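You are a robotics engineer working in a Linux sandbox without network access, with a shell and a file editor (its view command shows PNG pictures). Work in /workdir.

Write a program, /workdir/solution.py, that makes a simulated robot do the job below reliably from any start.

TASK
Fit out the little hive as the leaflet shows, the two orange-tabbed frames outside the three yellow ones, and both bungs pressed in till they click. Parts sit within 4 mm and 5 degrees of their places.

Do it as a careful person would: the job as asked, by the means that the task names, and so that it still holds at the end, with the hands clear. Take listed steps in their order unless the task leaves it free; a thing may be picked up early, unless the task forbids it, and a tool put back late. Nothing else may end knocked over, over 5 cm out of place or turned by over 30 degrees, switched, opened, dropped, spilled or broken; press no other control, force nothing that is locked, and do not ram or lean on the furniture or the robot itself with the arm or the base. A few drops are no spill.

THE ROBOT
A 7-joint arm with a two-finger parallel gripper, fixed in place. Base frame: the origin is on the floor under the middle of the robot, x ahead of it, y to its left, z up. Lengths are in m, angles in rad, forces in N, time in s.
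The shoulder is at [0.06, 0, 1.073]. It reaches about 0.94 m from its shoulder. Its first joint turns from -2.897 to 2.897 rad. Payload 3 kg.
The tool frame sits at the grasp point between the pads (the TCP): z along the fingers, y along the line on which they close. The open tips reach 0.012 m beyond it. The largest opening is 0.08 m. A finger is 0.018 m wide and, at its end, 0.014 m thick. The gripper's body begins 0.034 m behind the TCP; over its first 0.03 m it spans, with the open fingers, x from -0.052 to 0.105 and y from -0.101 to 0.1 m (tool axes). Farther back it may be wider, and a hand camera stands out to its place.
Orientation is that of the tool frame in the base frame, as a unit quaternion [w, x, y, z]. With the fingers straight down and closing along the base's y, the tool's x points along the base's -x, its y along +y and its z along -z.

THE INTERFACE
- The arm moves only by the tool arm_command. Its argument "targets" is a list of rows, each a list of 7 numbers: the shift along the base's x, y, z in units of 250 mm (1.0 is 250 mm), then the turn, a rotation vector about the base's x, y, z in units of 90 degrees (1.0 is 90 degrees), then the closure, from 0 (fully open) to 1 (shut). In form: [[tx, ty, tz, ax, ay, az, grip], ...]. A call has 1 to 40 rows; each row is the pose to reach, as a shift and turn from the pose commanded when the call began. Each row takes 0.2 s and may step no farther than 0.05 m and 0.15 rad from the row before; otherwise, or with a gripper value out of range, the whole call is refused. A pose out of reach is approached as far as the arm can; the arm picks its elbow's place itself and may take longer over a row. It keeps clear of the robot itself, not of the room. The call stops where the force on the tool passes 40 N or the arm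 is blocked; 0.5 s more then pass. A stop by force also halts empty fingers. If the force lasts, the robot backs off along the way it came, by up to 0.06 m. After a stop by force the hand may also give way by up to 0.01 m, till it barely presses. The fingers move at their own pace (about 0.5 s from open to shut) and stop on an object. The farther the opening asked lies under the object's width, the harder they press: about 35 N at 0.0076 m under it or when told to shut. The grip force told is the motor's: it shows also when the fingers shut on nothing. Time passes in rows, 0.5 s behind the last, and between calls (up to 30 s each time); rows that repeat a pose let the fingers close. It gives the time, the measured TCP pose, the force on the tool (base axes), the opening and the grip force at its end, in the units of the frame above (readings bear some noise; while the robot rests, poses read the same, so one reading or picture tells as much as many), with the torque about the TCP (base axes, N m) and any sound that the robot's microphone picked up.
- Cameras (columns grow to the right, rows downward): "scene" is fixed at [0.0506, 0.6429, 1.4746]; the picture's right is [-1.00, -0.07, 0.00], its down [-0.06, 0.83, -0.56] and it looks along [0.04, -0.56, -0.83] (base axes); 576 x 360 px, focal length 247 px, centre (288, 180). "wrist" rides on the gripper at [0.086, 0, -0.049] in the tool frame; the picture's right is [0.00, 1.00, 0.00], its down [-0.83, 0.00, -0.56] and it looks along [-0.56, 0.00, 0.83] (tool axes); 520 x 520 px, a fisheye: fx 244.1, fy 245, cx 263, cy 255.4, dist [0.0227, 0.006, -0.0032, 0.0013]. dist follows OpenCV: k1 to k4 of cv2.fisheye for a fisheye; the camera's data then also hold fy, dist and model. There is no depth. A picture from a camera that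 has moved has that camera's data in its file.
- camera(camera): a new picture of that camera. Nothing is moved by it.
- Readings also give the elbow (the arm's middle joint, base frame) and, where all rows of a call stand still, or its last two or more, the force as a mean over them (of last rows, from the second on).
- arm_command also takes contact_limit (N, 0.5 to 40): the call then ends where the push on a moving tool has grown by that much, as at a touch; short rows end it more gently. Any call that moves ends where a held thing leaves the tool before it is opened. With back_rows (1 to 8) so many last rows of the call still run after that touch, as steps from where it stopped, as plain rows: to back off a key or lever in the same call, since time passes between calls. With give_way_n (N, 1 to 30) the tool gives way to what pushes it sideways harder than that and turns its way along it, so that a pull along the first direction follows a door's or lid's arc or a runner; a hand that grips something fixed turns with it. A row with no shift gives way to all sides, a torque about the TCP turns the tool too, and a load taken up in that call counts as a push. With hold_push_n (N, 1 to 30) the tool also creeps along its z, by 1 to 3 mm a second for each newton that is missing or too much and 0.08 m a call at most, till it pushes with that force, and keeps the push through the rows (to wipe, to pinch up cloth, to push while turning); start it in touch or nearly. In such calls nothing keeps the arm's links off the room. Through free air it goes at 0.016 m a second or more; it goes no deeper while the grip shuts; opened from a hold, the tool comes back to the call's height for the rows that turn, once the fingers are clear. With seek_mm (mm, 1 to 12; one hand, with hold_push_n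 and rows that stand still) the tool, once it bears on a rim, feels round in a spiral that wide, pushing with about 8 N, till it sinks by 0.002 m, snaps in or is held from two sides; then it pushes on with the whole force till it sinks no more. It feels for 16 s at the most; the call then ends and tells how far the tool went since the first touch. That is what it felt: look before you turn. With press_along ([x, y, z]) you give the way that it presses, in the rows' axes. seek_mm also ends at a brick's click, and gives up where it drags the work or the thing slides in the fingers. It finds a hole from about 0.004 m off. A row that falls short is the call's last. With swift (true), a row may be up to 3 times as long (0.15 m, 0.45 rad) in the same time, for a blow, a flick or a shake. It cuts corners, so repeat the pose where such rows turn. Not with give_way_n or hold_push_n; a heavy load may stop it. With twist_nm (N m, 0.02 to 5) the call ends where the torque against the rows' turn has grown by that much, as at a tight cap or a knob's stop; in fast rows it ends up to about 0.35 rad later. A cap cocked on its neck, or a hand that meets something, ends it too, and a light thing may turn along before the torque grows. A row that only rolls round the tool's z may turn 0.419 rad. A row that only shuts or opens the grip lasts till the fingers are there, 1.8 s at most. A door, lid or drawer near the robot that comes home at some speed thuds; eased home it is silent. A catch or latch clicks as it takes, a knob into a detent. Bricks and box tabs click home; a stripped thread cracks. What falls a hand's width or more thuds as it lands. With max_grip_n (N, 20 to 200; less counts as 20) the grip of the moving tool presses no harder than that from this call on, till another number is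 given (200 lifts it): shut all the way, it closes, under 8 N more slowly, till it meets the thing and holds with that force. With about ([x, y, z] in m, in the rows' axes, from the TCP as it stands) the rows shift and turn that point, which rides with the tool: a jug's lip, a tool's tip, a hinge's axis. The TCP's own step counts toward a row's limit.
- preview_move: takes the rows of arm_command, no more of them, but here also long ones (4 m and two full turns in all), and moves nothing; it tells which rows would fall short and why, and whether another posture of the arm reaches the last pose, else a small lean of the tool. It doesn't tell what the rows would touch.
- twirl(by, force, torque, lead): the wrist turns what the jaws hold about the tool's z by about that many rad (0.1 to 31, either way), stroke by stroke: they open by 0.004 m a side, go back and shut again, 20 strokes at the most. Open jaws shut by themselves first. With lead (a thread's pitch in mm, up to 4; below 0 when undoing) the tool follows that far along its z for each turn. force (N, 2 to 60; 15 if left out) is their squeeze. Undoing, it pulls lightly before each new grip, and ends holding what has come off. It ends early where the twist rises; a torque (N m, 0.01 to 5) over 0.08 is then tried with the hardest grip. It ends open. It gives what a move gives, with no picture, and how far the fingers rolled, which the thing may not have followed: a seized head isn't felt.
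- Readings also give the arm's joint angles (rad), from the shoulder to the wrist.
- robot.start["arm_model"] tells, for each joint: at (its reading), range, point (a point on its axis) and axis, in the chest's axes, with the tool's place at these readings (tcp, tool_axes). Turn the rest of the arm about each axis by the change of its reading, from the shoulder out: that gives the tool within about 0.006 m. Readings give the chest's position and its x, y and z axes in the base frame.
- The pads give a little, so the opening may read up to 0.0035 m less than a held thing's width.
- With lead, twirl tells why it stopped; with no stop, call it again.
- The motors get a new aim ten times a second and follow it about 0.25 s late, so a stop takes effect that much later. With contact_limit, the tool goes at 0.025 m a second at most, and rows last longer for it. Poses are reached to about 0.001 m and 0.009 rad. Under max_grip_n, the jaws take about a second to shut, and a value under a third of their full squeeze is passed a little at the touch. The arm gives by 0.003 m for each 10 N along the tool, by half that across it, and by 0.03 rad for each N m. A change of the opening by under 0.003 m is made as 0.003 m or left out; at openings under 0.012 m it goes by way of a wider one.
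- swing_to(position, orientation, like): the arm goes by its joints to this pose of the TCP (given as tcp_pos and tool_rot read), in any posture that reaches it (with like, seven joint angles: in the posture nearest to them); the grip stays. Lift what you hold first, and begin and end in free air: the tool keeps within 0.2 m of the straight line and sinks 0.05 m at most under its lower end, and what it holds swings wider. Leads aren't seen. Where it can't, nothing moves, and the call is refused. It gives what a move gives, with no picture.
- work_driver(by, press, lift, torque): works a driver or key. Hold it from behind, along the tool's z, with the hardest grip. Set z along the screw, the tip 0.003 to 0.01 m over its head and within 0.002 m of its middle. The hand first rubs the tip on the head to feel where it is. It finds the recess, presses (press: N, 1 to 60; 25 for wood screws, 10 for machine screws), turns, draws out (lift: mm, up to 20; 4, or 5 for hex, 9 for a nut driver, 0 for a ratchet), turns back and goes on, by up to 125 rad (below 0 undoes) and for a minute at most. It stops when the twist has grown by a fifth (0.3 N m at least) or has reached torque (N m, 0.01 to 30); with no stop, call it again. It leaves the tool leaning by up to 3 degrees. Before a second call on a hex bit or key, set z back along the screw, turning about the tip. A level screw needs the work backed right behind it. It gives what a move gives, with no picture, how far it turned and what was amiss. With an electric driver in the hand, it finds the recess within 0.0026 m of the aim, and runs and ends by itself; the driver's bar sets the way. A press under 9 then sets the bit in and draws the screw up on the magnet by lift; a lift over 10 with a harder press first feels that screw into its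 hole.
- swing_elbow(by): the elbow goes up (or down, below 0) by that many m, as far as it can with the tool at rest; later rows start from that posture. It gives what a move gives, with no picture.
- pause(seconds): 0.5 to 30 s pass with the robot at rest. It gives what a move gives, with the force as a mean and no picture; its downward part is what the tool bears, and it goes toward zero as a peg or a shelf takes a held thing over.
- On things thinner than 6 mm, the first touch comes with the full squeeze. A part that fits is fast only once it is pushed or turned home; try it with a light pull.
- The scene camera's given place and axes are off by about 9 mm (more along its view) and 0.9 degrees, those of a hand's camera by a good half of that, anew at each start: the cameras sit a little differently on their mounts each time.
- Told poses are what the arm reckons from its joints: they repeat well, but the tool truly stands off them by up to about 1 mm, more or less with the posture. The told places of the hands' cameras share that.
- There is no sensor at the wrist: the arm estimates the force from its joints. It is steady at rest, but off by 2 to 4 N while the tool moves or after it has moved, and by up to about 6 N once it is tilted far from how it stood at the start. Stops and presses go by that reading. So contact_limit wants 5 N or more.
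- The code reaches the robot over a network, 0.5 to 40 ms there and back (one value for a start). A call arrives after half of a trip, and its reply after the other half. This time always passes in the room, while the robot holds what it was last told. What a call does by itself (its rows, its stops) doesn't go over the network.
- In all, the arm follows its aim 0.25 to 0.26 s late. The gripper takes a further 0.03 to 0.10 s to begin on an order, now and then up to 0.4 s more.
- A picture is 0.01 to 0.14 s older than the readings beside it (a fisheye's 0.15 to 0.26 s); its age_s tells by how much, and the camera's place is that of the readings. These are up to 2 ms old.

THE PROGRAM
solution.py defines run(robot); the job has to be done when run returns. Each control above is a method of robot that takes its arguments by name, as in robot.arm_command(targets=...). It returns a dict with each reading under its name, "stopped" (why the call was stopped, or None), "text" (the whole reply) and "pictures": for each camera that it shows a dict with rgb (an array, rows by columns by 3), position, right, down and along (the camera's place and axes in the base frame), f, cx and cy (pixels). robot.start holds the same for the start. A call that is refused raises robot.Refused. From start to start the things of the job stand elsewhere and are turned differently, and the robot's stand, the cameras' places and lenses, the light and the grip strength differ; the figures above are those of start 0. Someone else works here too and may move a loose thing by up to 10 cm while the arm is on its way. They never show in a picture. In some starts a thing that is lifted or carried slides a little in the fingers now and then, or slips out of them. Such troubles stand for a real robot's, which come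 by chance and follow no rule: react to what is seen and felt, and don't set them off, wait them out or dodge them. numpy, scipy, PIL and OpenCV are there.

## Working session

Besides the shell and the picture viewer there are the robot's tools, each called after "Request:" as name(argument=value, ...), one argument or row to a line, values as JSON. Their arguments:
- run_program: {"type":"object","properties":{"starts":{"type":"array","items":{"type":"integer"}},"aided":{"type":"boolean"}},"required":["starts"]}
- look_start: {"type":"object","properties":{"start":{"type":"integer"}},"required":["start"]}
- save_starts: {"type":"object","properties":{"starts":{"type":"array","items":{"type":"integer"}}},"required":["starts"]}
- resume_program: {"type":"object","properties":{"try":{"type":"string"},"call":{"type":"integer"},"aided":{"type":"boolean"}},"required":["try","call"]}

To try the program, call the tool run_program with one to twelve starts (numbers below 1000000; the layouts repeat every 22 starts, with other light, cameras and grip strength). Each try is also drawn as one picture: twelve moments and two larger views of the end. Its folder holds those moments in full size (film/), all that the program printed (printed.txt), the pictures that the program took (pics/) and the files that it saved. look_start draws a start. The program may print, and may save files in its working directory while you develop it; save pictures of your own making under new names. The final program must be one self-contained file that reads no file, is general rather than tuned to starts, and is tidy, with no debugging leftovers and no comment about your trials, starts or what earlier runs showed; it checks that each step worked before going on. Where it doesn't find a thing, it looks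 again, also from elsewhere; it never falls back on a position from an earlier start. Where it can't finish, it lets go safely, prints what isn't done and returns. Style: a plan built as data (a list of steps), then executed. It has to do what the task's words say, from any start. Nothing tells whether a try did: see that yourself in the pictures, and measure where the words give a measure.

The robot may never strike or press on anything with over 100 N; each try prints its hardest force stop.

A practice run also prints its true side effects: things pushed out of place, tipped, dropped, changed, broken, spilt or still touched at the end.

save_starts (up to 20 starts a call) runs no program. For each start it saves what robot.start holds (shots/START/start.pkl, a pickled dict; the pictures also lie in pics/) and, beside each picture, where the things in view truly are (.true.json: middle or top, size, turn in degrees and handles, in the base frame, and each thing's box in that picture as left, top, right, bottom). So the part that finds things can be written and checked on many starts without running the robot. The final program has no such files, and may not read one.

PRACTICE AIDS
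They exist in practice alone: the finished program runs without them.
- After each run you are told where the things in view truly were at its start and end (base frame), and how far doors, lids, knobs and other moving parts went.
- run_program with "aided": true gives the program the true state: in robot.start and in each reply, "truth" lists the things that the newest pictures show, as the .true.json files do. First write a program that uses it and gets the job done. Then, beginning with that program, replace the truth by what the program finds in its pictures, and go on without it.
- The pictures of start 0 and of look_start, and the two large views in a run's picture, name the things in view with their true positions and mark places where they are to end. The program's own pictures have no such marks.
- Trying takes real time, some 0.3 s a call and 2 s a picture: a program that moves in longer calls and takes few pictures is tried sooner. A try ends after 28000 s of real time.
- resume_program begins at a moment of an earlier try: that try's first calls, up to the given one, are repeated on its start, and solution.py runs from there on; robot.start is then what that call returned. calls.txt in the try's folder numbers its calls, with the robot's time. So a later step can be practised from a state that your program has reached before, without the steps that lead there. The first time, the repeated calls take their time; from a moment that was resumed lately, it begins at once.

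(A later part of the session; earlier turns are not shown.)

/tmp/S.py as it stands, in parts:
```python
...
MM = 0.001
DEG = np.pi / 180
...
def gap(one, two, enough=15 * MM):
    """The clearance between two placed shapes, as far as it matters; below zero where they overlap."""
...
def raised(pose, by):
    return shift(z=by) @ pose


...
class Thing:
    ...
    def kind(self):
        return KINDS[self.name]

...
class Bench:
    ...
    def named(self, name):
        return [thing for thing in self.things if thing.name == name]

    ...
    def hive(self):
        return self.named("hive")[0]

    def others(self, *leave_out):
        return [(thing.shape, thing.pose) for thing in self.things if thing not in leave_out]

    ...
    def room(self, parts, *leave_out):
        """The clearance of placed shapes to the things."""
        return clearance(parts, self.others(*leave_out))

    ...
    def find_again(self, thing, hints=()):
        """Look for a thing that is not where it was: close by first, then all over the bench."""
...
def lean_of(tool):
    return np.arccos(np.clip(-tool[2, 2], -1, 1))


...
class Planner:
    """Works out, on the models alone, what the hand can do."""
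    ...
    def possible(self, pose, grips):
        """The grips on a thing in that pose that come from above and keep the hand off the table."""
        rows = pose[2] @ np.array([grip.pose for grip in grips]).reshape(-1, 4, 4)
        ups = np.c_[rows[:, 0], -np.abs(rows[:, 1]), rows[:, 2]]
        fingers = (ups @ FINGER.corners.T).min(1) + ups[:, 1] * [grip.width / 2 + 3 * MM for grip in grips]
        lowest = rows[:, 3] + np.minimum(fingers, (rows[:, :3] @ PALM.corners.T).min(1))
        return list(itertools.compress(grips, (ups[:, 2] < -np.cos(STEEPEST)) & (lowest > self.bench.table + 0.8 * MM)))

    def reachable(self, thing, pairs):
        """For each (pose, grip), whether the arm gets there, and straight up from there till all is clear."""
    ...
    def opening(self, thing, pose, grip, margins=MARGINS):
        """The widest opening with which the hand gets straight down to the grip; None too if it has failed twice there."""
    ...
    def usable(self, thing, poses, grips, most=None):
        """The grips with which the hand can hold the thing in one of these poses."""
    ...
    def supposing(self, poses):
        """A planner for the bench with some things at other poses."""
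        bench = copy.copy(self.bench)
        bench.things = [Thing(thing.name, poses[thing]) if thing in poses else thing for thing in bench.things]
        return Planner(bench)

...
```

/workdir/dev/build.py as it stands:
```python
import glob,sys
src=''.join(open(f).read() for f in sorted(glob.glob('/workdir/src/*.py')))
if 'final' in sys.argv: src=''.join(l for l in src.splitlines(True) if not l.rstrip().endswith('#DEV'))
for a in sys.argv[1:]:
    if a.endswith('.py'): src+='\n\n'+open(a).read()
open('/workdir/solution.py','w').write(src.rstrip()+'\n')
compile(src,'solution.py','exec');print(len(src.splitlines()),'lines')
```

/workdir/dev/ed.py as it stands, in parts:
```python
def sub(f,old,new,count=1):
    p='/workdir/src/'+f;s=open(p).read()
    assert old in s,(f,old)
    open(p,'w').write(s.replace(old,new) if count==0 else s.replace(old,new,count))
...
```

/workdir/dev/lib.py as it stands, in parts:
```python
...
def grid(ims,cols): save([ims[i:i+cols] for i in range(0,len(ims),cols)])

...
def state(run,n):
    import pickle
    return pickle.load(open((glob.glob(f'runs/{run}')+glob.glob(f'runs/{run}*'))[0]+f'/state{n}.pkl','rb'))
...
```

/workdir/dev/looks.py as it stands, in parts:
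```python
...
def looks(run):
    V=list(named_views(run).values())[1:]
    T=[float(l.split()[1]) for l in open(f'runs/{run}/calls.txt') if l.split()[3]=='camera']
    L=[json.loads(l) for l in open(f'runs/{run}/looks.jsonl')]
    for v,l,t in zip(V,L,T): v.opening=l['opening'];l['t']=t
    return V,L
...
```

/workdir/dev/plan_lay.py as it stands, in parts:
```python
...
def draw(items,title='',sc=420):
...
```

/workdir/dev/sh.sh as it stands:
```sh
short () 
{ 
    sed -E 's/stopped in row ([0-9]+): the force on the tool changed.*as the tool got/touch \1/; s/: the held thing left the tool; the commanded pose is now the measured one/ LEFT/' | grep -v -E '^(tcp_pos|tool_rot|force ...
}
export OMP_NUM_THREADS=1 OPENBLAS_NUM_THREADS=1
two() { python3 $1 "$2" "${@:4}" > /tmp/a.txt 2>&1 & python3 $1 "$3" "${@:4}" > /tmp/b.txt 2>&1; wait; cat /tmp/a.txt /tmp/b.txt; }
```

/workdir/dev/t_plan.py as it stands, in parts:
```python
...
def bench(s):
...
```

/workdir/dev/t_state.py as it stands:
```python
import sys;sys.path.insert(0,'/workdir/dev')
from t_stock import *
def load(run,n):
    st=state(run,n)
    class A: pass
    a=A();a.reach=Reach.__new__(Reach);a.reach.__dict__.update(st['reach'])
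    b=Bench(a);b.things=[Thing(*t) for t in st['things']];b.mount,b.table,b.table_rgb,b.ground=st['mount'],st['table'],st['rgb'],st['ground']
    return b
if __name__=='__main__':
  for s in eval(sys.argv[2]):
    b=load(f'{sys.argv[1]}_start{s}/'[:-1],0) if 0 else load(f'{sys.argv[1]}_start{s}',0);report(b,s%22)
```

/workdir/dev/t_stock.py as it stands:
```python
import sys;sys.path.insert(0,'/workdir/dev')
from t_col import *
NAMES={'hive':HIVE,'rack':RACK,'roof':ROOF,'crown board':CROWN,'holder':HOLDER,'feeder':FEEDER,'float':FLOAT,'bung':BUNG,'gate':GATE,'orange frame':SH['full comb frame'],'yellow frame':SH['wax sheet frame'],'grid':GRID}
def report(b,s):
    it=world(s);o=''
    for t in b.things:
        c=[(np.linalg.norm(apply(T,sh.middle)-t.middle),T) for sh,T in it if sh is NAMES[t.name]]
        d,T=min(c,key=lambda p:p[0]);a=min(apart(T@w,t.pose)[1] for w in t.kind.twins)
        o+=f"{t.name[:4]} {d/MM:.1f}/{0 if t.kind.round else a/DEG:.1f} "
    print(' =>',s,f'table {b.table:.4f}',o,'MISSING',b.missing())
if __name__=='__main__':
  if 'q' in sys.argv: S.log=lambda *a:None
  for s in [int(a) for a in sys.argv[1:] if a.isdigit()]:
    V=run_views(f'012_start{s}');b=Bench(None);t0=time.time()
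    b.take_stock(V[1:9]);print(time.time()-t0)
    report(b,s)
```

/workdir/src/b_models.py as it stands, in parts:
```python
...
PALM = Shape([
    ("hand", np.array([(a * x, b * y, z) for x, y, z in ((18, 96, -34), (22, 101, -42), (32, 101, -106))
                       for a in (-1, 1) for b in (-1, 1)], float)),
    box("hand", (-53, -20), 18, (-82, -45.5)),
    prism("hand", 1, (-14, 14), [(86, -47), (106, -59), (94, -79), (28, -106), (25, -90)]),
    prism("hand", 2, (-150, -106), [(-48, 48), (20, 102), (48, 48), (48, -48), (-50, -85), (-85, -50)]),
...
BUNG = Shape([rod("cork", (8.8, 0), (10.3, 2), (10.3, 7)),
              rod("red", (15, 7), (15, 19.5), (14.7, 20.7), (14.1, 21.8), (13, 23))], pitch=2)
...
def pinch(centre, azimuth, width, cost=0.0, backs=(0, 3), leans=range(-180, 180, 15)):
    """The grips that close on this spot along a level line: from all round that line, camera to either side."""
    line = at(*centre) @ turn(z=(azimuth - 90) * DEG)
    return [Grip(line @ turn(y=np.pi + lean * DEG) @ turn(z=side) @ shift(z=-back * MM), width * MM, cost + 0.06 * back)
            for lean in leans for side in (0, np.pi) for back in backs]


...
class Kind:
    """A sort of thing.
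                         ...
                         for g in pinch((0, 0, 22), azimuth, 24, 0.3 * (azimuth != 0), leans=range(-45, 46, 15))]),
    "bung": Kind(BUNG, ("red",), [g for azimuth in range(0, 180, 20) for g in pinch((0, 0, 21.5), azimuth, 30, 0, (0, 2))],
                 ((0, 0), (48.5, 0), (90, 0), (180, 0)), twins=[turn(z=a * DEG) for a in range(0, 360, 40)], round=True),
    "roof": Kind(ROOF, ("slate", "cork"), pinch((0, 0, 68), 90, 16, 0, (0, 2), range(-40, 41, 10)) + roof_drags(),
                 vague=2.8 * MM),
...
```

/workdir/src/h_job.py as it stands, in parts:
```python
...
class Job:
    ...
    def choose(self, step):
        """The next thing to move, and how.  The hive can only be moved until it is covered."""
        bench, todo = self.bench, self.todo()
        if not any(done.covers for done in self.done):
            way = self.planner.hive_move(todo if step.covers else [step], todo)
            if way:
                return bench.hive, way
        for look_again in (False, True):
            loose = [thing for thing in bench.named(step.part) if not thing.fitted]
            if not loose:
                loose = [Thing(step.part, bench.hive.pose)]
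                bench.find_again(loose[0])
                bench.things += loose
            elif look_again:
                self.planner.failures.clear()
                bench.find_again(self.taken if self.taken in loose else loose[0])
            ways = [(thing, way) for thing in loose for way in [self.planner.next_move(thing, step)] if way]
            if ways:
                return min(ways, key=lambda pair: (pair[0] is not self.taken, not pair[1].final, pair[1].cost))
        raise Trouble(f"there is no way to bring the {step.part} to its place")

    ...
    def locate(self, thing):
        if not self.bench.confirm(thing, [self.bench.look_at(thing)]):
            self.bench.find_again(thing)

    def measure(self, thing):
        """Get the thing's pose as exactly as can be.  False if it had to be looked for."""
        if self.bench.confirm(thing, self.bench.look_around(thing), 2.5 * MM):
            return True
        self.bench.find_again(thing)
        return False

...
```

View /workdir/dev/m.png

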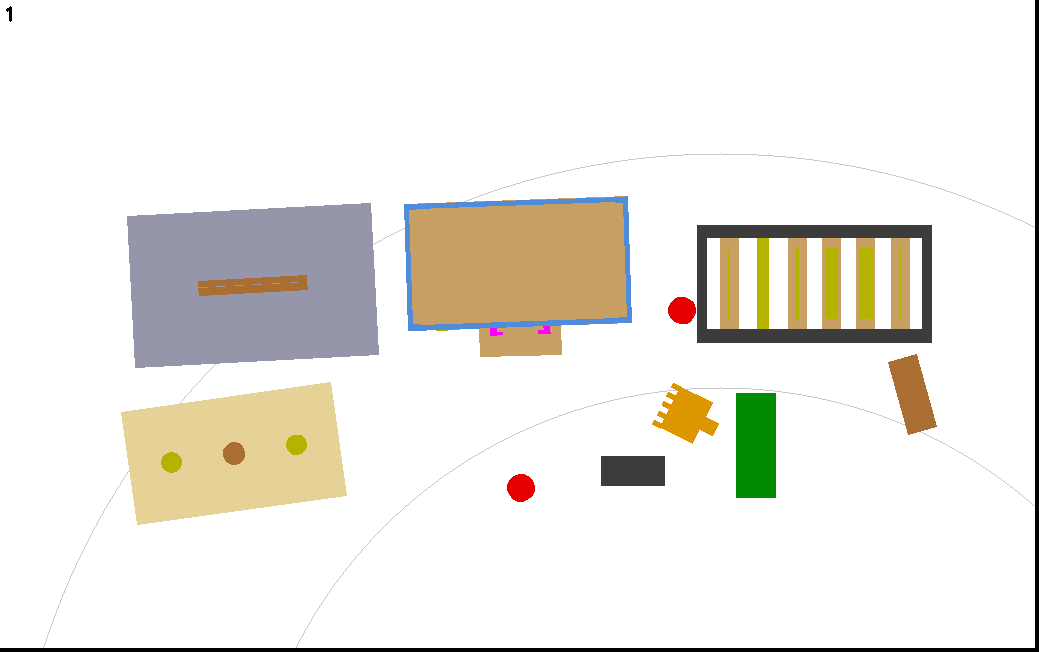

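```bash
cd /workdir; for r in 019_start1 022_start1; do echo == $r; grep -n -E '^==|way|TROUBLE|met at|stop:|GAVE' runs/$r/log.txt | cut -c1-170 | sed -n '/crown/,$p' | head -40; done; python3 - <<'E'
import json
t=json.load(open('/workdir/shots/1/pics/000_scene.true.json')) if __import__('os').path.exists('/workdir/shots/1/pics/000_scene.true.json') else None
import glob;print(glob.glob('/workdir/shots/1/*')+glob.glob('/workdir/shots/1/*/*'))
for x in (t if isinstance(t,list) else t['things']):
    if 'rack' in x['name'] or 'bung' in x['name'] or 'hive box' in x['name']: print(x)
E
```

```text
== 019_start1
== 022_start1
167:== crown board on the hive 773.8
180:  way hive False True 0.0 0.0 11.0 27.0 [666.18, 245.24, 739.27] 0.0 True
186:  way crown board True False 0.0 0.11 24.0 40.0 [667.94, 244.26, 861.48] 0.11 True
194:== first bung pressed in 908.1
195:  way bung True False 15.0 14.89 30.0 46.0 [732.4, 271.98, 862.62] 0.11 True
200:   stop: stopped in row 7: the force on the tool changed by as much as was asked; the commanded pose now lies on the row's line, as far along as the tool got [] [0.7,
202:   stop: stopped in row 16: the force on the tool changed by as much as was asked; the commanded pose now lies on the row's line, as far along as the tool got ['heard
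206:== second bung pressed in 953.6
207:  way bung True False 15.0 15.01 30.0 46.0 [603.82, 216.49, 862.35] 0.11 True
209:   stop: stopped in row 23: the force on the tool changed by as much as was asked; the commanded pose now lies on the row's line, as far along as the tool got [] [1.2
210:   met at [17.8, 0.2, -67.2, 0.1, -0.1, 0.1] [1.2, -0.2, 1.4] [0.23, 0.21, 0.02]
211:  TROUBLE the hand met something on its way to the bung
216:  way bung True False 15.0 14.89 30.0 46.0 [603.82, 216.49, 862.35] 0.11 True
218:   stop: stopped in row 24: the force on the tool changed by as much as was asked; the commanded pose now lies on the row's line, as far along as the tool got [] [0.1
219:   met at [16.9, -0.4, -66.7, 0.2, -0.0, 0.0] [0.1, -0.5, 1.4] [0.32, 0.17, 0.0]
220:  TROUBLE the hand met something on its way to the bung
225:  way bung True False 14.65 14.66 30.0 46.0 [603.82, 216.49, 862.35] 0.11 False
227:   stop: stopped in row 24: the force on the tool changed by as much as was asked; the commanded pose now lies on the row's line, as far along as the tool got [] [0.9
228:   met at [16.1, -0.8, -64.1, -0.1, -0.1, 0.0] [0.9, -1.3, 1.6] [0.24, 0.15, -0.03]
229:  TROUBLE the hand met something on its way to the bung
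237:  way bung True False 15.0 15.05 30.0 46.0 [603.82, 216.49, 862.35] 0.11 True
239:   stop: stopped in row 24: the force on the tool changed by as much as was asked; the commanded pose now lies on the row's line, as far along as the tool got [] [0.3
240:   met at [17.7, -0.5, -66.9, -0.1, 0.3, 0.3] [0.3, -1.4, 1.4] [0.28, 0.16, 0.01]
241:  TROUBLE the hand met something on its way to the bung
246:  way bung True False 15.0 14.89 30.0 46.0 [603.82, 216.49, 862.35] 0.11 True
248:   stop: stopped in row 24: the force on the tool changed by as much as was asked; the commanded pose now lies on the row's line, as far along as the tool got [] [0.6
249:   met at [17.2, -0.2, -64.7, -0.3, 0.1, -0.1] [0.6, -1.4, 1.9] [0.16, 0.22, -0.06]
250:  TROUBLE the hand met something on its way to the bung
255:  way bung True False 15.0 15.05 30.0 46.0 [603.82, 216.49, 862.35] 0.11 True
257:   stop: stopped in row 23: the force on the tool changed by as much as was asked; the commanded pose now lies on the row's line, as far along as the tool got [] [0.5
258:   met at [17.0, -0.1, -67.0, 0.2, -0.0, -0.4] [0.5, 0.0, 1.6] [0.21, 0.23, -0.12]
259:  TROUBLE the hand met something on its way to the bung
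264:  way bung True False 8.67 8.57 30.0 46.0 [603.82, 216.49, 862.35] 0.11 False
266:   stop: stopped in row 23: the force on the tool changed by as much as was asked; the commanded pose now lies on the row's line, as far along as the tool got [] [1.3
267:   met at [10.7, -0.3, -69.3, -0.2, 0.0, -0.1] [1.3, -1.0, 1.9] [0.14, 0.17, -0.18]
268:  TROUBLE the hand met something on its way to the bung
276:  way bung True False 15.0 14.89 30.0 46.0 [603.82, 216.49, 862.35] 0.11 True
278:   stop: stopped in row 24: the force on the tool changed by as much as was asked; the commanded pose now lies on the row's line, as far along as the tool got [] [-0.
279:   met at [16.8, -0.1, -65.3, 0.0, -0.0, 0.1] [-0.8, 0.0, 0.5] [0.23, 0.18, -0.11]
280:  TROUBLE the hand met something on its way to the bung
['/workdir/shots/1/start.pkl', '/workdir/shots/1/pics', '/workdir/shots/1/pics/000_wrist.true.json', '/workdir/shots/1/pics/000_scene.png', '/workdir/shots/1/pics/000_wrist.json', '/workdir/shots/1/pics/000_scene.json', '/workdir/shots/1/pics/000_scene.true.json', '/workdir/shots/1/pics/000_wrist.png']
{'name': 'hive box', 'centre': [0.711, 0.224, 0.805], 'size': [0.248, 0.172, 0.131], 'yaw': -88.0, 'tilt': 0, 'foot_top_z': [0.74, 0.871], 'box': [193, 96, 270, 188]}
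{'name': 'red bung', 'centre': [0.478, 0.221, 0.751], 'size': [0.03, 0.03, 0.023], 'yaw': 95.0, 'tilt': 0, 'foot_top_z': [0.74, 0.763], 'box': [303, 166, 312, 175]}
{'name': 'red bung', 'centre': [0.675, 0.042, 0.751], 'size': [0.03, 0.03, 0.023], 'yaw': -69.0, 'tilt': 0, 'foot_top_z': [0.74, 0.763], 'box': [268, 112, 275, 121]}
```

Request:
look_start(
  start=1,
)

```text
time_s: 0.0
tcp_pos: [0.3756, 0.3172, 1.1028]
tool_rot: [0.001, 0.0, 1.0, 0.0]
force: [0.0, 0.0, 0.0]
wrist_torque: [0.0, 0.0, 0.0]
gripper_width: 0.0799
grip_force: 0.1
joint angles: [0.778, -0.328, 0.01, 2.339, 0.003, 1.129, 0.787]
elbow: [0.0428, -0.0161, 1.3991]
chest position: [-0.0, 0.0001, 1.0729]
chest axes: [[1.0, -0.0002, 0.0], [0.0002, 1.0, 0.0], [0.0, 0.0, 1.0]]
pictures: runs/023_start1/pics/000_scene.png, runs/023_start1/pics/000_wrist.png
```

```bash
cd /workdir; python3 - <<'E'
import cv2,json,glob
L=[json.loads(l) for l in open('runs/022_start1/looks.jsonl')]
ps=sorted(glob.glob('runs/022_start1/pics/*wrist.png'))
print(len(L),len(ps))
import numpy as np
ims=[cv2.imread(p) for p in ps[-7:-1]]
cv2.imwrite('dev/m.png',np.vstack([np.hstack(ims[:3]),np.hstack(ims[3:])]))
E
```

```text
164 165
```

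View /workdir/dev/m.png

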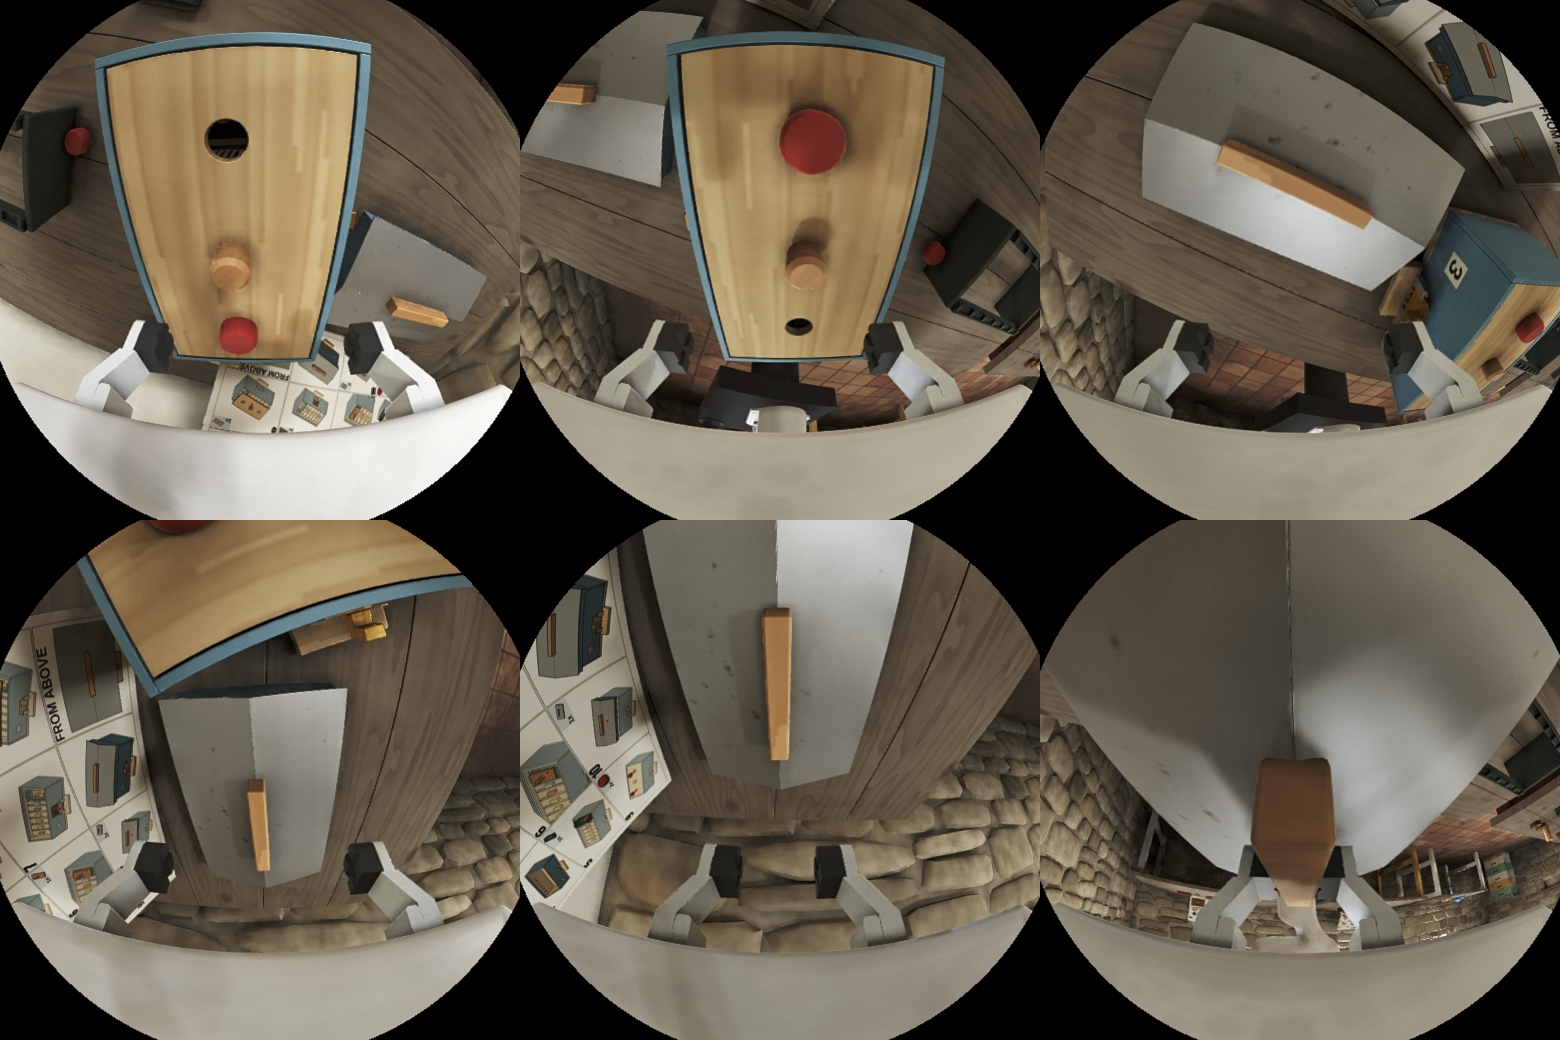

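```bash
cd /workdir; source dev/sh.sh; cat dev/ed.py; python3 - <<'E'
import sys;sys.path.insert(0,'dev')
from ed import *
sub('src/b_models.py','''    "bung": Kind(BUNG, ("red",), [g for azimuth in range(0, 180, 20) for g in pinch((0, 0, 21.5), azimuth, 30, 0, (0, 2))],
''','''    "bung": Kind(BUNG, ("red",),
                 [g for azimuth in range(0, 180, 10) for g in pinch((0, 0, 21.5), azimuth, 30, 0, (0, 2), range(-180, 180, 10))],
''')
E
two dev/t_route.py "[1]" "[0,11,20]"
```

```text
def sub(f,old,new,count=1):
    p='/workdir/src/'+f;s=open(p).read()
    assert old in s,(f,old)
    open(p,'w').write(s.replace(old,new) if count==0 else s.replace(old,new,count))
def between(f,a,b,new):
    p='/workdir/src/'+f;s=open(p).read()
    i=s.index(a);j=s.index(b,i) if b else len(s)
    open(p,'w').write(s[:i]+new+s[j:])
 1 GA[45>16 127] ga56>2 fall17 **bung STUCK** ro20>20  63s
 0 fe15>15 fl15>15 GA[15>14 256] ga56>2 fall17 bu15>15 bu15>15 RO[30>30 119] ro0>0  6s
11 or15>15 gr15>15 HIVE@6 53mm 15deg (8s) fe15>15 fl15>15 HIVE@8 20mm 0deg (2s) GA[15>14 53] ga56>2 fall20 cr15>15 bu15>15 bu15>15 RO[24>24 125] ro0>0  17s
20 GA[15>14 115] ga56>2 fall17 cr15>15 bu15>15 bu15>15 RO[21>21 80] ro20>20  6sTraceback (most recent call last):
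  File "<stdin>", line 3, in <module>
  File "/workdir/dev/ed.py", line 2, in sub
    p='/workdir/src/'+f;s=open(p).read()
                          ~~~~^^^
FileNotFoundError: [Errno 2] No such file or directory: '/workdir/src/src/b_models.py'
```

```bash
cd /workdir; source dev/sh.sh; python3 - <<'E'
import sys;sys.path.insert(0,'dev')
from ed import *
sub('b_models.py','''    "bung": Kind(BUNG, ("red",), [g for azimuth in range(0, 180, 20) for g in pinch((0, 0, 21.5), azimuth, 30, 0, (0, 2))],
''','''    "bung": Kind(BUNG, ("red",),
                 [g for azimuth in range(0, 180, 10) for g in pinch((0, 0, 21.5), azimuth, 30, 0, (0, 2), range(-180, 180, 10))],
''')
E
two dev/t_route.py "[1]" "[0,11,20]"; cat > /tmp/l1.py <<'E'
import sys;sys.path.insert(0,'/workdir/dev')
from t_plan import *
b=bench(1);P=Planner(b)
t=b.named('bung')[1]
for h in (b.hive.pose, raised(b.hive.pose,-1)):
    Q=P.supposing({b.hive:h, **{o:raised(o.pose,-1) for o in b.things if o.name not in('hive','rack','bung','holder')}})
    t2=Q.bench.named('bung')[1]
    for g in Q.usable(t2,[t2.pose],t2.kind.grips):
        T=t2.pose@g.pose
        print(T[:3,2].round(2),T[:3,1].round(2),T[:3,0].round(2),round(lean_of(T)/DEG),Q.opening(t2,t2.pose,g),round(Q.bench.room([(PALM,T)],t2)/MM,1))
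    print()
E
python3 /tmp/l1.py | head -60
```

```text
 1 GA[45>16 127] ga56>2 fall17 HIVE@9 76mm 50deg (66s) bu10>10 bu10>10 ro20>20  72s
 0 fe15>15 fl15>15 GA[15>14 256] ga56>2 fall17 bu10>10 bu10>10 RO[30>30 119] ro0>0  8s
11 or15>15 gr15>15 HIVE@6 53mm 15deg (13s) fe15>15 fl15>15 HIVE@8 20mm 0deg (3s) GA[15>14 53] ga56>2 fall20 cr15>15 bu10>10 bu10>10 RO[24>24 125] ro0>0  24s
20 GA[15>14 115] ga56>2 fall17 cr15>15 bu10>10 bu10>10 RO[21>21 80] ro20>20  7s

[-0.08 -0.49 -0.87] [-0.99  0.16  0.  ] [-0.14 -0.86  0.5 ] 30 0.032 4.4
[ 0.01 -0.77 -0.64] [-1.   -0.02  0.  ] [ 0.01 -0.64  0.77] 50 0.04 15.0
[ 0.01 -0.77 -0.64] [-1.   -0.02  0.  ] [ 0.01 -0.64  0.77] 50 0.046 15.0
[ 0.01 -0.64 -0.77] [-1.   -0.02  0.  ] [ 0.01 -0.77  0.64] 40 0.04 15.0
[ 0.01 -0.64 -0.77] [-1.   -0.02  0.  ] [ 0.01 -0.77  0.64] 40 0.046 15.0
[ 0.01 -0.5  -0.87] [-1.   -0.02  0.  ] [ 0.02 -0.87  0.5 ] 30 0.046 15.0
[ 0.01 -0.5  -0.87] [-1.   -0.02  0.  ] [ 0.02 -0.87  0.5 ] 30 0.046 15.0
[ 0.01 -0.34 -0.94] [-1.   -0.02  0.  ] [ 0.02 -0.94  0.34] 20 0.046 8.8
[ 0.01 -0.34 -0.94] [-1.   -0.02  0.  ] [ 0.02 -0.94  0.34] 20 0.046 10.4
[ 0.   -0.17 -0.98] [-1.   -0.02  0.  ] [ 0.02 -0.98  0.17] 10 0.046 2.1
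[ 0.   -0.17 -0.98] [-1.   -0.02  0.  ] [ 0.02 -0.98  0.17] 10 0.046 2.4
[ 0.07 -0.34 -0.94] [-0.98 -0.19  0.  ] [ 0.18 -0.92  0.34] 20 0.032 4.4
```

```bash
cd /workdir; source dev/sh.sh; cat > /tmp/l2.py <<'E'
import sys;sys.path.insert(0,'/workdir/dev')
from t_state import *
from plan_lay import draw
ims=[]
for run,n in [('022_start2',103),('022_start7',103),('022_start4',1)]:
    b=load(run,n);P=Planner(b)
    tk=state(run,n).get('taken')
    th=b.things[tk] if tk is not None else [t for t in b.named('orange frame') if not t.fitted][0]
    G=th.kind.all_grips
    pos=P.possible(th.pose,G); r=P.reachable(th,[(th.pose,g) for g in pos])
    now=P.usable(th,[th.pose],G)
    print(run,len(G),len(pos),sum(r),len(now),[(round(lean_of(th.pose@g.pose)/DEG),round(g.width/MM)) for g in now][:20])
    ims.append(draw(b.others(),run,sc=600))
grid(ims,2)
E
python3 /tmp/l2.py
```

```text
022_start2 2434 85 63 0 []
022_start7 2434 85 26 0 []
022_start4 2434 85 0 0 []
```

View /workdir/dev/m.png

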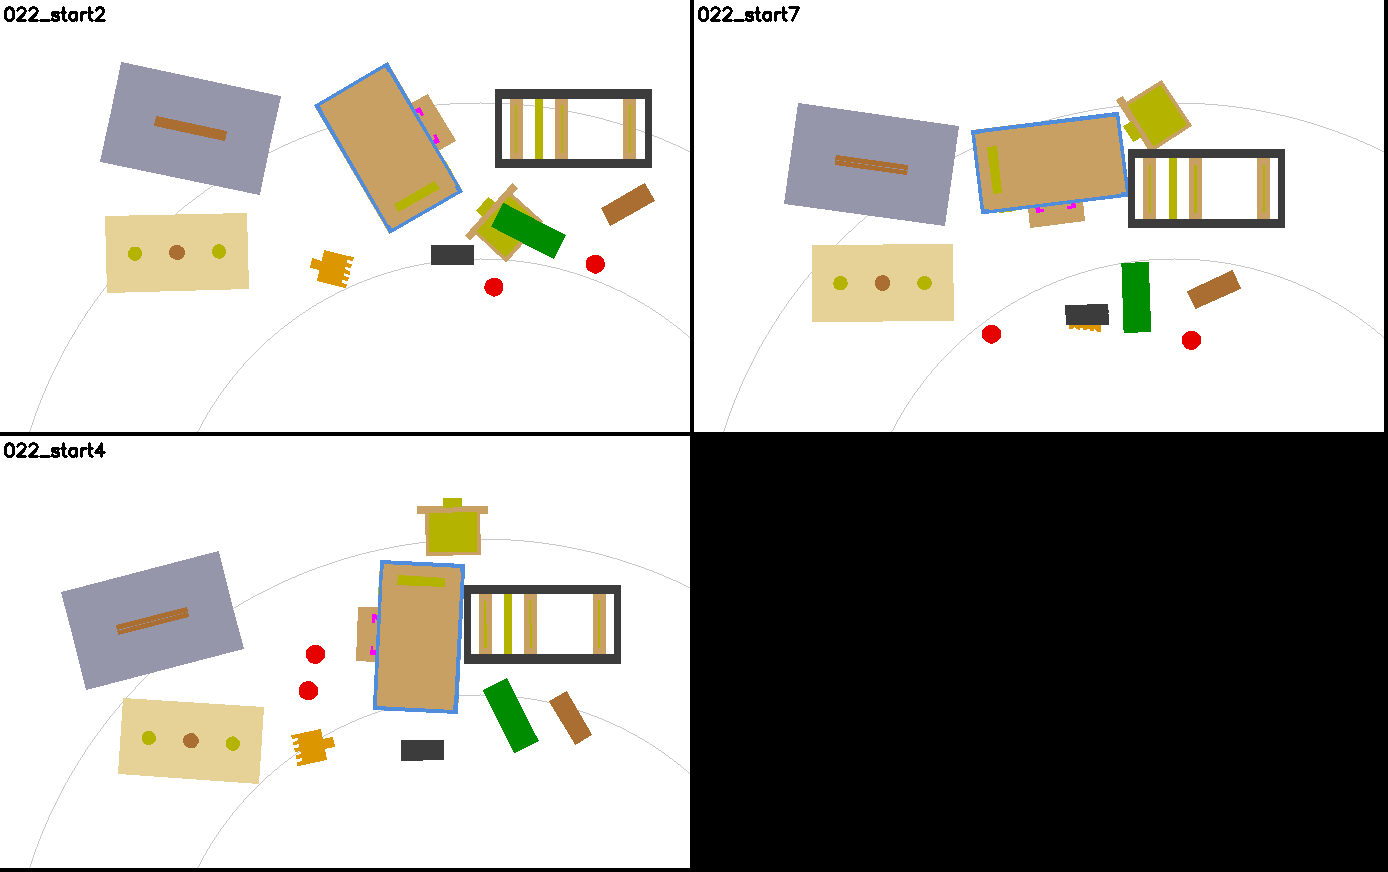

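```bash
cd /workdir; for r in runs/01[6-9]_* runs/021_*; do [ -f $r/log.txt ] || continue; grep -H -E 'TROUBLE' $r/log.txt | cut -c1-150; done | grep -v 'forced' | sed 's#runs/##; s#/log.txt:  TROUBLE##' | awk '{k=$0; c[k]++; if(c[k]==1) o[n++]=k} END{for(i=0;i<n;i++) print c[o[i]], o[i]}' | head -60
```

```text
10 016_start1 the hand met something on its way to the bung
5 016_start1 the roof does not go in
1 016_start10 something is in the way of the gate
4 016_start10 the roof does not go in
1 016_start11 stopped in row 22: the held thing left the tool; the commanded pose is now the measured one
1 016_start11 the orange frame is not to be seen
1 016_start12 the yellow frame slipped out of the fingers
2 016_start12 stopped in row 4: the held thing left the tool; the commanded pose is now the measured one
4 016_start12 the roof does not go in
5 016_start13 the roof does not go in
4 016_start2 the roof does not go in
5 016_start3 the roof does not go in
4 016_start4 the roof does not go in
5 016_start5 the hand met something on its way to the roof
5 016_start6 the roof does not go in
2 016_start8 the roof does not go in
1 016_start8 stopped in row 7: the held thing left the tool; the commanded pose is now the measured one
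1 016_start8 stopped in row 4: the held thing left the tool; the commanded pose is now the measured one
1 016_start9 the roof is not where it was
2 016_start9 the roof does not go in
1 018_start0 the hive was not where it had been
1 018_start14 stopped in row 38: the held thing left the tool; the commanded pose is now the measured one
1 018_start15 the fingers missed the roof
1 018_start18 stopped in row 13: the held thing left the tool; the commanded pose is now the measured one
1 018_start19 the fingers missed the crown board
1 018_start20 the crown board does not go in
1 018_start9 the fingers missed the bung
1 021_start31 the fingers missed the feeder
3 021_start33 the float has shifted too far in the fingers
1 021_start33 stopped in row 6: the held thing left the tool; the commanded pose is now the measured one
1 021_start33 stopped in row 10: the held thing left the tool; the commanded pose is now the measured one
1 021_start33 the bung slipped out of the fingers
1 021_start34 the fingers missed the bung
2 021_start34 the hand met something on its way to the roof
1 021_start35 the gate slipped out of the fingers
1 021_start35 stopped in row 7: the held thing left the tool; the commanded pose is now the measured one
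1 021_start35 the fingers missed the bung
1 021_start36 the fingers missed the feeder
1 021_start36 stopped in row 6: the held thing left the tool; the commanded pose is now the measured one
1 021_start36 the gate does not go in
1 021_start36 stopped in row 22: the held thing left the tool; the commanded pose is now the measured one
1 021_start37 the fingers missed the feeder
1 021_start37 stopped in row 9: the held thing left the tool; the commanded pose is now the measured one
1 021_start37 the hand met something on its way to the gate
1 021_start39 stopped in row 20: the held thing left the tool; the commanded pose is now the measured one
1 021_start39 the float slipped out of the fingers
1 021_start41 the fingers missed the bung
```

```bash
cd /workdir; for r in runs/016_start11 runs/016_start12 runs/016_start8 runs/018_start14 runs/018_start18 runs/021_start3[35679]; do echo "## $r"; awk '/^==/{s=$0} /TROUBLE.*(left the tool|slipped|shifted)/{print s " | " $0}' $r/log.txt | sed 's/; the commanded.*//' | cut -c1-150; grep -E 'TRUTH' $r/log.txt | cut -c1-140; done; grep -n -B8 -A14 'shifted too far' runs/021_start33/log.txt | cut -c1-150 | head -90
```

```text
## runs/016_start11
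== orange frame in slot 1 34.8 |   TROUBLE stopped in row 22: the held thing left the tool
## runs/016_start12
== yellow frame in slot 4 213.5 |   TROUBLE the yellow frame slipped out of the fingers
== grid beside the frames 302.4 |   TROUBLE stopped in row 4: the held thing left the tool
== grid beside the frames 302.4 |   TROUBLE stopped in row 4: the held thing left the tool
## runs/016_start8
== roof on top 663.0 |   TROUBLE stopped in row 7: the held thing left the tool
== roof on top 663.0 |   TROUBLE stopped in row 4: the held thing left the tool
## runs/018_start14
== first bung pressed in 122.7 |   TROUBLE stopped in row 38: the held thing left the tool
## runs/018_start18
== crown board on the hive 37.0 |   TROUBLE stopped in row 13: the held thing left the tool
## runs/021_start33
== float in the feeder 423.4 |   TROUBLE the float has shifted too far in the fingers
== float in the feeder 423.4 |   TROUBLE the float has shifted too far in the fingers
== float in the feeder 423.4 |   TROUBLE the float has shifted too far in the fingers
== gate in front of the entrance 976.7 |   TROUBLE stopped in row 6: the held thing left the tool
== second bung pressed in 1307.9 |   TROUBLE stopped in row 10: the held thing left the tool
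== second bung pressed in 1307.9 |   TROUBLE the bung slipped out of the fingers
   TRUTH look 42 [([0.607, -0.142, 0.763], 0)] hive frame [-114.63, -392.29, 22.24]
   TRUTH look 57 [([0.605, -0.142, 0.763], 0)] hive frame [-117.42, -392.78, 22.23]
   TRUTH look 71 [([0.603, -0.141, 0.763], 0)] hive frame [-118.84, -391.59, 22.23]
   TRUTH look 90 [([0.678, 0.027, 0.749], 61)] hive frame [-63.22, -215.69, 8.59]
   TRUTH look 119 [([0.594, 0.306, 0.751], 180)] hive frame [-178.17, 52.44, 10.7]
   TRUTH look 127 [([0.567, 0.436, 0.751], 180)] hive frame [-220.27, 177.87, 10.58]
## runs/021_start35
== gate in front of the entrance 413.1 |   TROUBLE the gate slipped out of the fingers
== gate in front of the entrance 413.1 |   TROUBLE stopped in row 7: the held thing left the tool
   TRUTH look 37 [([0.539, -0.089, 0.749], 61)] hive frame [-173.95, -215.09, 9.04]
   TRUTH look 44 [([0.519, -0.13, 0.752], 90)] hive frame [-199.66, -253.95, 12.0]
   TRUTH look 70 [([0.493, 0.317, 0.751], 0)] hive frame [-168.49, 191.5, 11.5]
## runs/021_start36
== gate in front of the entrance 591.3 |   TROUBLE stopped in row 6: the held thing left the tool
== second bung pressed in 1073.7 |   TROUBLE stopped in row 22: the held thing left the tool
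   TRUTH look 30 [([0.654, -0.013, 0.766], 0)] hive frame [236.67, -124.5, 26.0]
   TRUTH look 52 [([0.577, 0.023, 0.752], 90)] hive frame [209.34, -204.38, 12.0]
   TRUTH look 71 [([0.575, 0.02, 0.752], 90)] hive frame [211.71, -206.72, 12.0]
   TRUTH look 96 [([0.644, 0.155, 0.751], 180)] hive frame [70.02, -153.35, 11.5]
## runs/021_start37
== gate in front of the entrance 493.3 |   TROUBLE stopped in row 9: the held thing left the tool
   TRUTH look 28 [([0.5, -0.057, 0.766], 0)] hive frame [217.37, 220.11, 26.0]
   TRUTH look 44 [([0.489, -0.154, 0.752], 90)] hive frame [229.75, 318.1, 12.0]
   TRUTH look 54 [([0.481, -0.12, 0.752], 90)] hive frame [235.21, 283.77, 12.0]
## runs/021_start39
== float in the feeder 352.1 |   TROUBLE stopped in row 20: the held thing left the tool
== float in the feeder 352.1 |   TROUBLE the float slipped out of the fingers
   TRUTH look 31 [([0.595, -0.071, 0.757], 90)] hive frame [243.56, -179.41, 17.0]
   TRUTH look 39 [([0.539, -0.12, 0.763], 0)] hive frame [291.98, -234.91, 23.0]
110-   stop: stopped in row 9: the force on the tool changed by as much as was asked; the commanded pose now lies on the row's line, as far along as t
111-   left (0, 1.5) 51.22 [-0.2, 0.4, 0.4] [0.05, -0.02, 0.15]
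112-   in hand [0.37, 0.36] [-0.7, 0.2, 0.5, 0.5, -3.5, -0.1]
113-   confirm feeder 0.51 0.86 [-0.0, -0.4, 0.0, -0.0, -0.0, -0.1]
114-   stop: stopped in row 5: the force on the tool changed by as much as was asked; the commanded pose now lies on the row's line, as far along as t
115-   left (0, -1.5) 39.58 [1.3, 0.0, 1.9] [0.17, 0.22, 0.0]
116-   in hand [0.41, 0.38] [-0.3, -0.3, -1.0, 1.4, -0.1, -0.5]
117-   confirm feeder 0.6 0.87 [-0.2, -0.7, 0.0, 0.0, 0.0, 0.2]
118:  TROUBLE the float has shifted too far in the fingers
119-   in hand [0.38, 0.47] [-6.6, 0.5, 4.4, -2.0, 2.0, -4.4]
120-   search float [363.83, 360.22, 360.11, 359.91, 358.05, 358.03, 356.1, 355.62] [[606.0, -142.0, 762.0]]
121-   seen float 0.66 0.95 [606.72, -142.46, 763.62] 0.0
122-   TRUTH look 42 [([0.607, -0.142, 0.763], 0)] hive frame [-114.63, -392.29, 22.24]
123-  state 110
124-  way float True False 15.0 14.76 12.0 28.0 [847.83, 224.63, 812.33] 0.25 True
125-   confirm float 0.65 0.89 [-0.6, 0.7, -0.0, -0.0, 0.0, 0.2]
126-   grip 11.1 32.0 [0.0, -0.5, 0.5, -0.1, 0.1, -0.3]
127-   in hand [0.59, 0.59] [-2.5, -0.0, 1.1, -0.2, 1.1, -0.1]
128-   confirm feeder 0.51 0.87 [1.2, -0.1, -0.0, 0.0, 0.0, 0.1]
129-   stop: stopped in row 10: the force on the tool changed by as much as was asked; the commanded pose now lies on the row's line, as far along as 
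130-   left (0, 0) 31.75 [1.6, -1.0, 0.6] [0.16, 0.23, 0.0]
131-   in hand [0.62, 0.62] [-0.1, 0.2, -0.3, -0.2, 2.5, -0.5]
132-   confirm feeder 0.53 0.81 [0.0, -0.2, -0.0, -0.0, -0.0, -0.0]
--
145-   stop: stopped in row 9: the force on the tool changed by as much as was asked; the commanded pose now lies on the row's line, as far along as t
146-   left (1.8, 0) 32.74 [2.3, -1.5, -0.2] [0.08, 0.34, 0.16]
147-   in hand [0.71, 0.71] [-0.0, -0.0, 0.3, 0.0, 0.5, 0.1]
148-   confirm feeder 0.51 0.87 [0.1, 0.2, -0.0, 0.0, 0.0, 0.1]
149-   stop: stopped in row 9: the force on the tool changed by as much as was asked; the commanded pose now lies on the row's line, as far along as t
150-   left (-1.8, 0) 32.1 [2.7, -0.5, -0.3] [0.05, 0.33, 0.07]
151-   in hand [0.73, 0.73] [-0.0, 0.1, -0.5, 0.0, 0.9, -0.0]
152-   confirm feeder 0.47 0.82 [-0.4, -0.2, 0.0, -0.0, -0.0, -0.1]
153:  TROUBLE the float has shifted too far in the fingers
154-   in hand [0.59, 0.59] [1.0, -0.1, -0.6, 0.0, -0.1, -0.1]
155-   search float [332.9, 332.65, 332.63, 332.58, 332.47, 331.93, 331.52, 331.48] [[604.0, -143.0, 762.0]]
156-   seen float 0.65 0.95 [603.9, -142.64, 763.62] 0.0
157-   TRUTH look 57 [([0.605, -0.142, 0.763], 0)] hive frame [-117.42, -392.78, 22.23]
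158-  state 111
159-  way float True False 15.0 14.76 12.0 28.0 [846.9, 225.19, 812.33] 0.25 True
160-   confirm float 0.66 0.89 [-0.3, 0.6, -0.0, -0.0, 0.0, 0.3]
161-   grip 11.1 32.3 [0.3, 0.6, -0.3, 0.0, 0.1, 0.2]
162-   in hand [0.62, 0.61] [-2.7, 0.3, 1.5, -0.1, 1.2, -0.5]
163-   confirm feeder 0.52 0.85 [0.2, 0.3, -0.0, 0.0, 0.0, 0.3]
164-   stop: stopped in row 9: the force on the tool changed by as much as was asked; the commanded pose now lies on the row's line, as far along as t
165-   left (0, 0) 32.32 [-0.9, 1.4, -1.7] [-0.12, 0.0, 0.02]
166-   in hand [0.61, 0.61] [-0.1, -0.0, -0.1, 0.2, 2.4, 0.2]
167-   confirm feeder 0.52 0.83 [0.2, -0.1, -0.0, -0.0, -0.0, -0.3]
--
176-   stop: stopped in row 10: the force on the tool changed by as much as was asked; the commanded pose now lies on the row's line, as far along as 
177-   left (0, -1.5) 31.71 [0.9, -0.3, -0.4] [0.03, 0.21, 0.1]
178-   in hand [0.71, 0.71] [-0.8, 0.0, 0.2, 0.1, 2.5, -0.2]
179-   confirm feeder 0.49 0.84 [0.3, -0.1, -0.0, 0.0, 0.0, 0.1]
180-   stop: stopped in row 9: the force on the tool changed by as much as was asked; the commanded pose now lies on the row's line, as far along as t
181-   left (1.8, 0) 31.94 [-0.2, -0.2, -0.2] [-0.06, 0.06, 0.05]
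182-   in hand [0.76, 0.77] [-0.2, 0.1, -0.4, -0.2, 1.6, 0.2]
183-   confirm feeder 0.5 0.85 [-0.0, -0.4, 0.0, -0.0, -0.0, -0.1]
184:  TROUBLE the float has shifted too far in the fingers
185-   in hand [0.59, 0.59] [0.6, -0.2, -0.8, -0.1, 0.2, -0.3]
186-   search float [335.46, 335.08, 335.0, 334.98, 334.97, 334.96, 334.88, 334.44] [[603.0, -141.0, 762.0]]
187-   seen float 0.66 0.95 [602.63, -141.29, 763.62] 0.0
188-   TRUTH look 71 [([0.603, -0.141, 0.763], 0)] hive frame [-118.84, -391.59, 22.23]
189-  state 112
190-  way float True False 15.0 14.76 12.0 28.0 [846.62, 225.28, 812.33] 0.25 True
191-   confirm float 0.65 0.89 [-0.3, 0.3, -0.0, -0.0, 0.0, 0.3]
192-   grip 11.1 32.5 [-0.6, 0.1, 0.3, 0.1, 0.3, 0.2]
193-   in hand [0.49, 0.51] [-0.2, 0.1, -0.3, 0.3, 1.9, -3.4]
194-   confirm feeder 0.51 0.84 [-0.0, 0.1, 0.0, 0.0, 0.0, 0.1]
195-   stop: stopped in row 7: the force on the tool changed by as much as was asked; the commanded pose now lies on the row's line, as far along as t
196-   left (0, 0) 35.42 [-0.2, 0.0, 0.9] [0.06, 0.09, 0.06]
197-   in hand [0.49, 0.49] [0.2, 0.8, 1.8, -0.2, 0.4, -2.4]
198-   confirm feeder 0.5 0.8 [-0.1, -0.6, 0.0, -0.0, -0.0, -0.1]
```

```bash
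cd /workdir; source dev/sh.sh; python3 - <<'E'
import sys;sys.path.insert(0,'dev')
from ed import *
sub('h_job.py','''                self.planner.failures.clear()
                bench.find_again(self.taken if self.taken in loose else loose[0])
''','''                self.planner.failures.clear()
                thing = self.taken if self.taken in loose else loose[0]
                bench.find_again(thing)
                self.locate_neighbours(thing)
''')
sub('h_job.py','''    def measure(self, thing):''','''    def locate_neighbours(self, thing):
        """A thing that fell may have pushed others aside."""
        for other in self.bench.things:
            if other is not thing and other.kind.grips and not other.fitted \\
                    and gap((thing.shape, thing.pose), (other.shape, other.pose), 50 * MM) < 50 * MM:
                try:
                    self.locate(other)
                except Trouble as trouble:
                    print(trouble)

    def measure(self, thing):''')
E
python3 dev/build.py
```

```text
2079 lines
```

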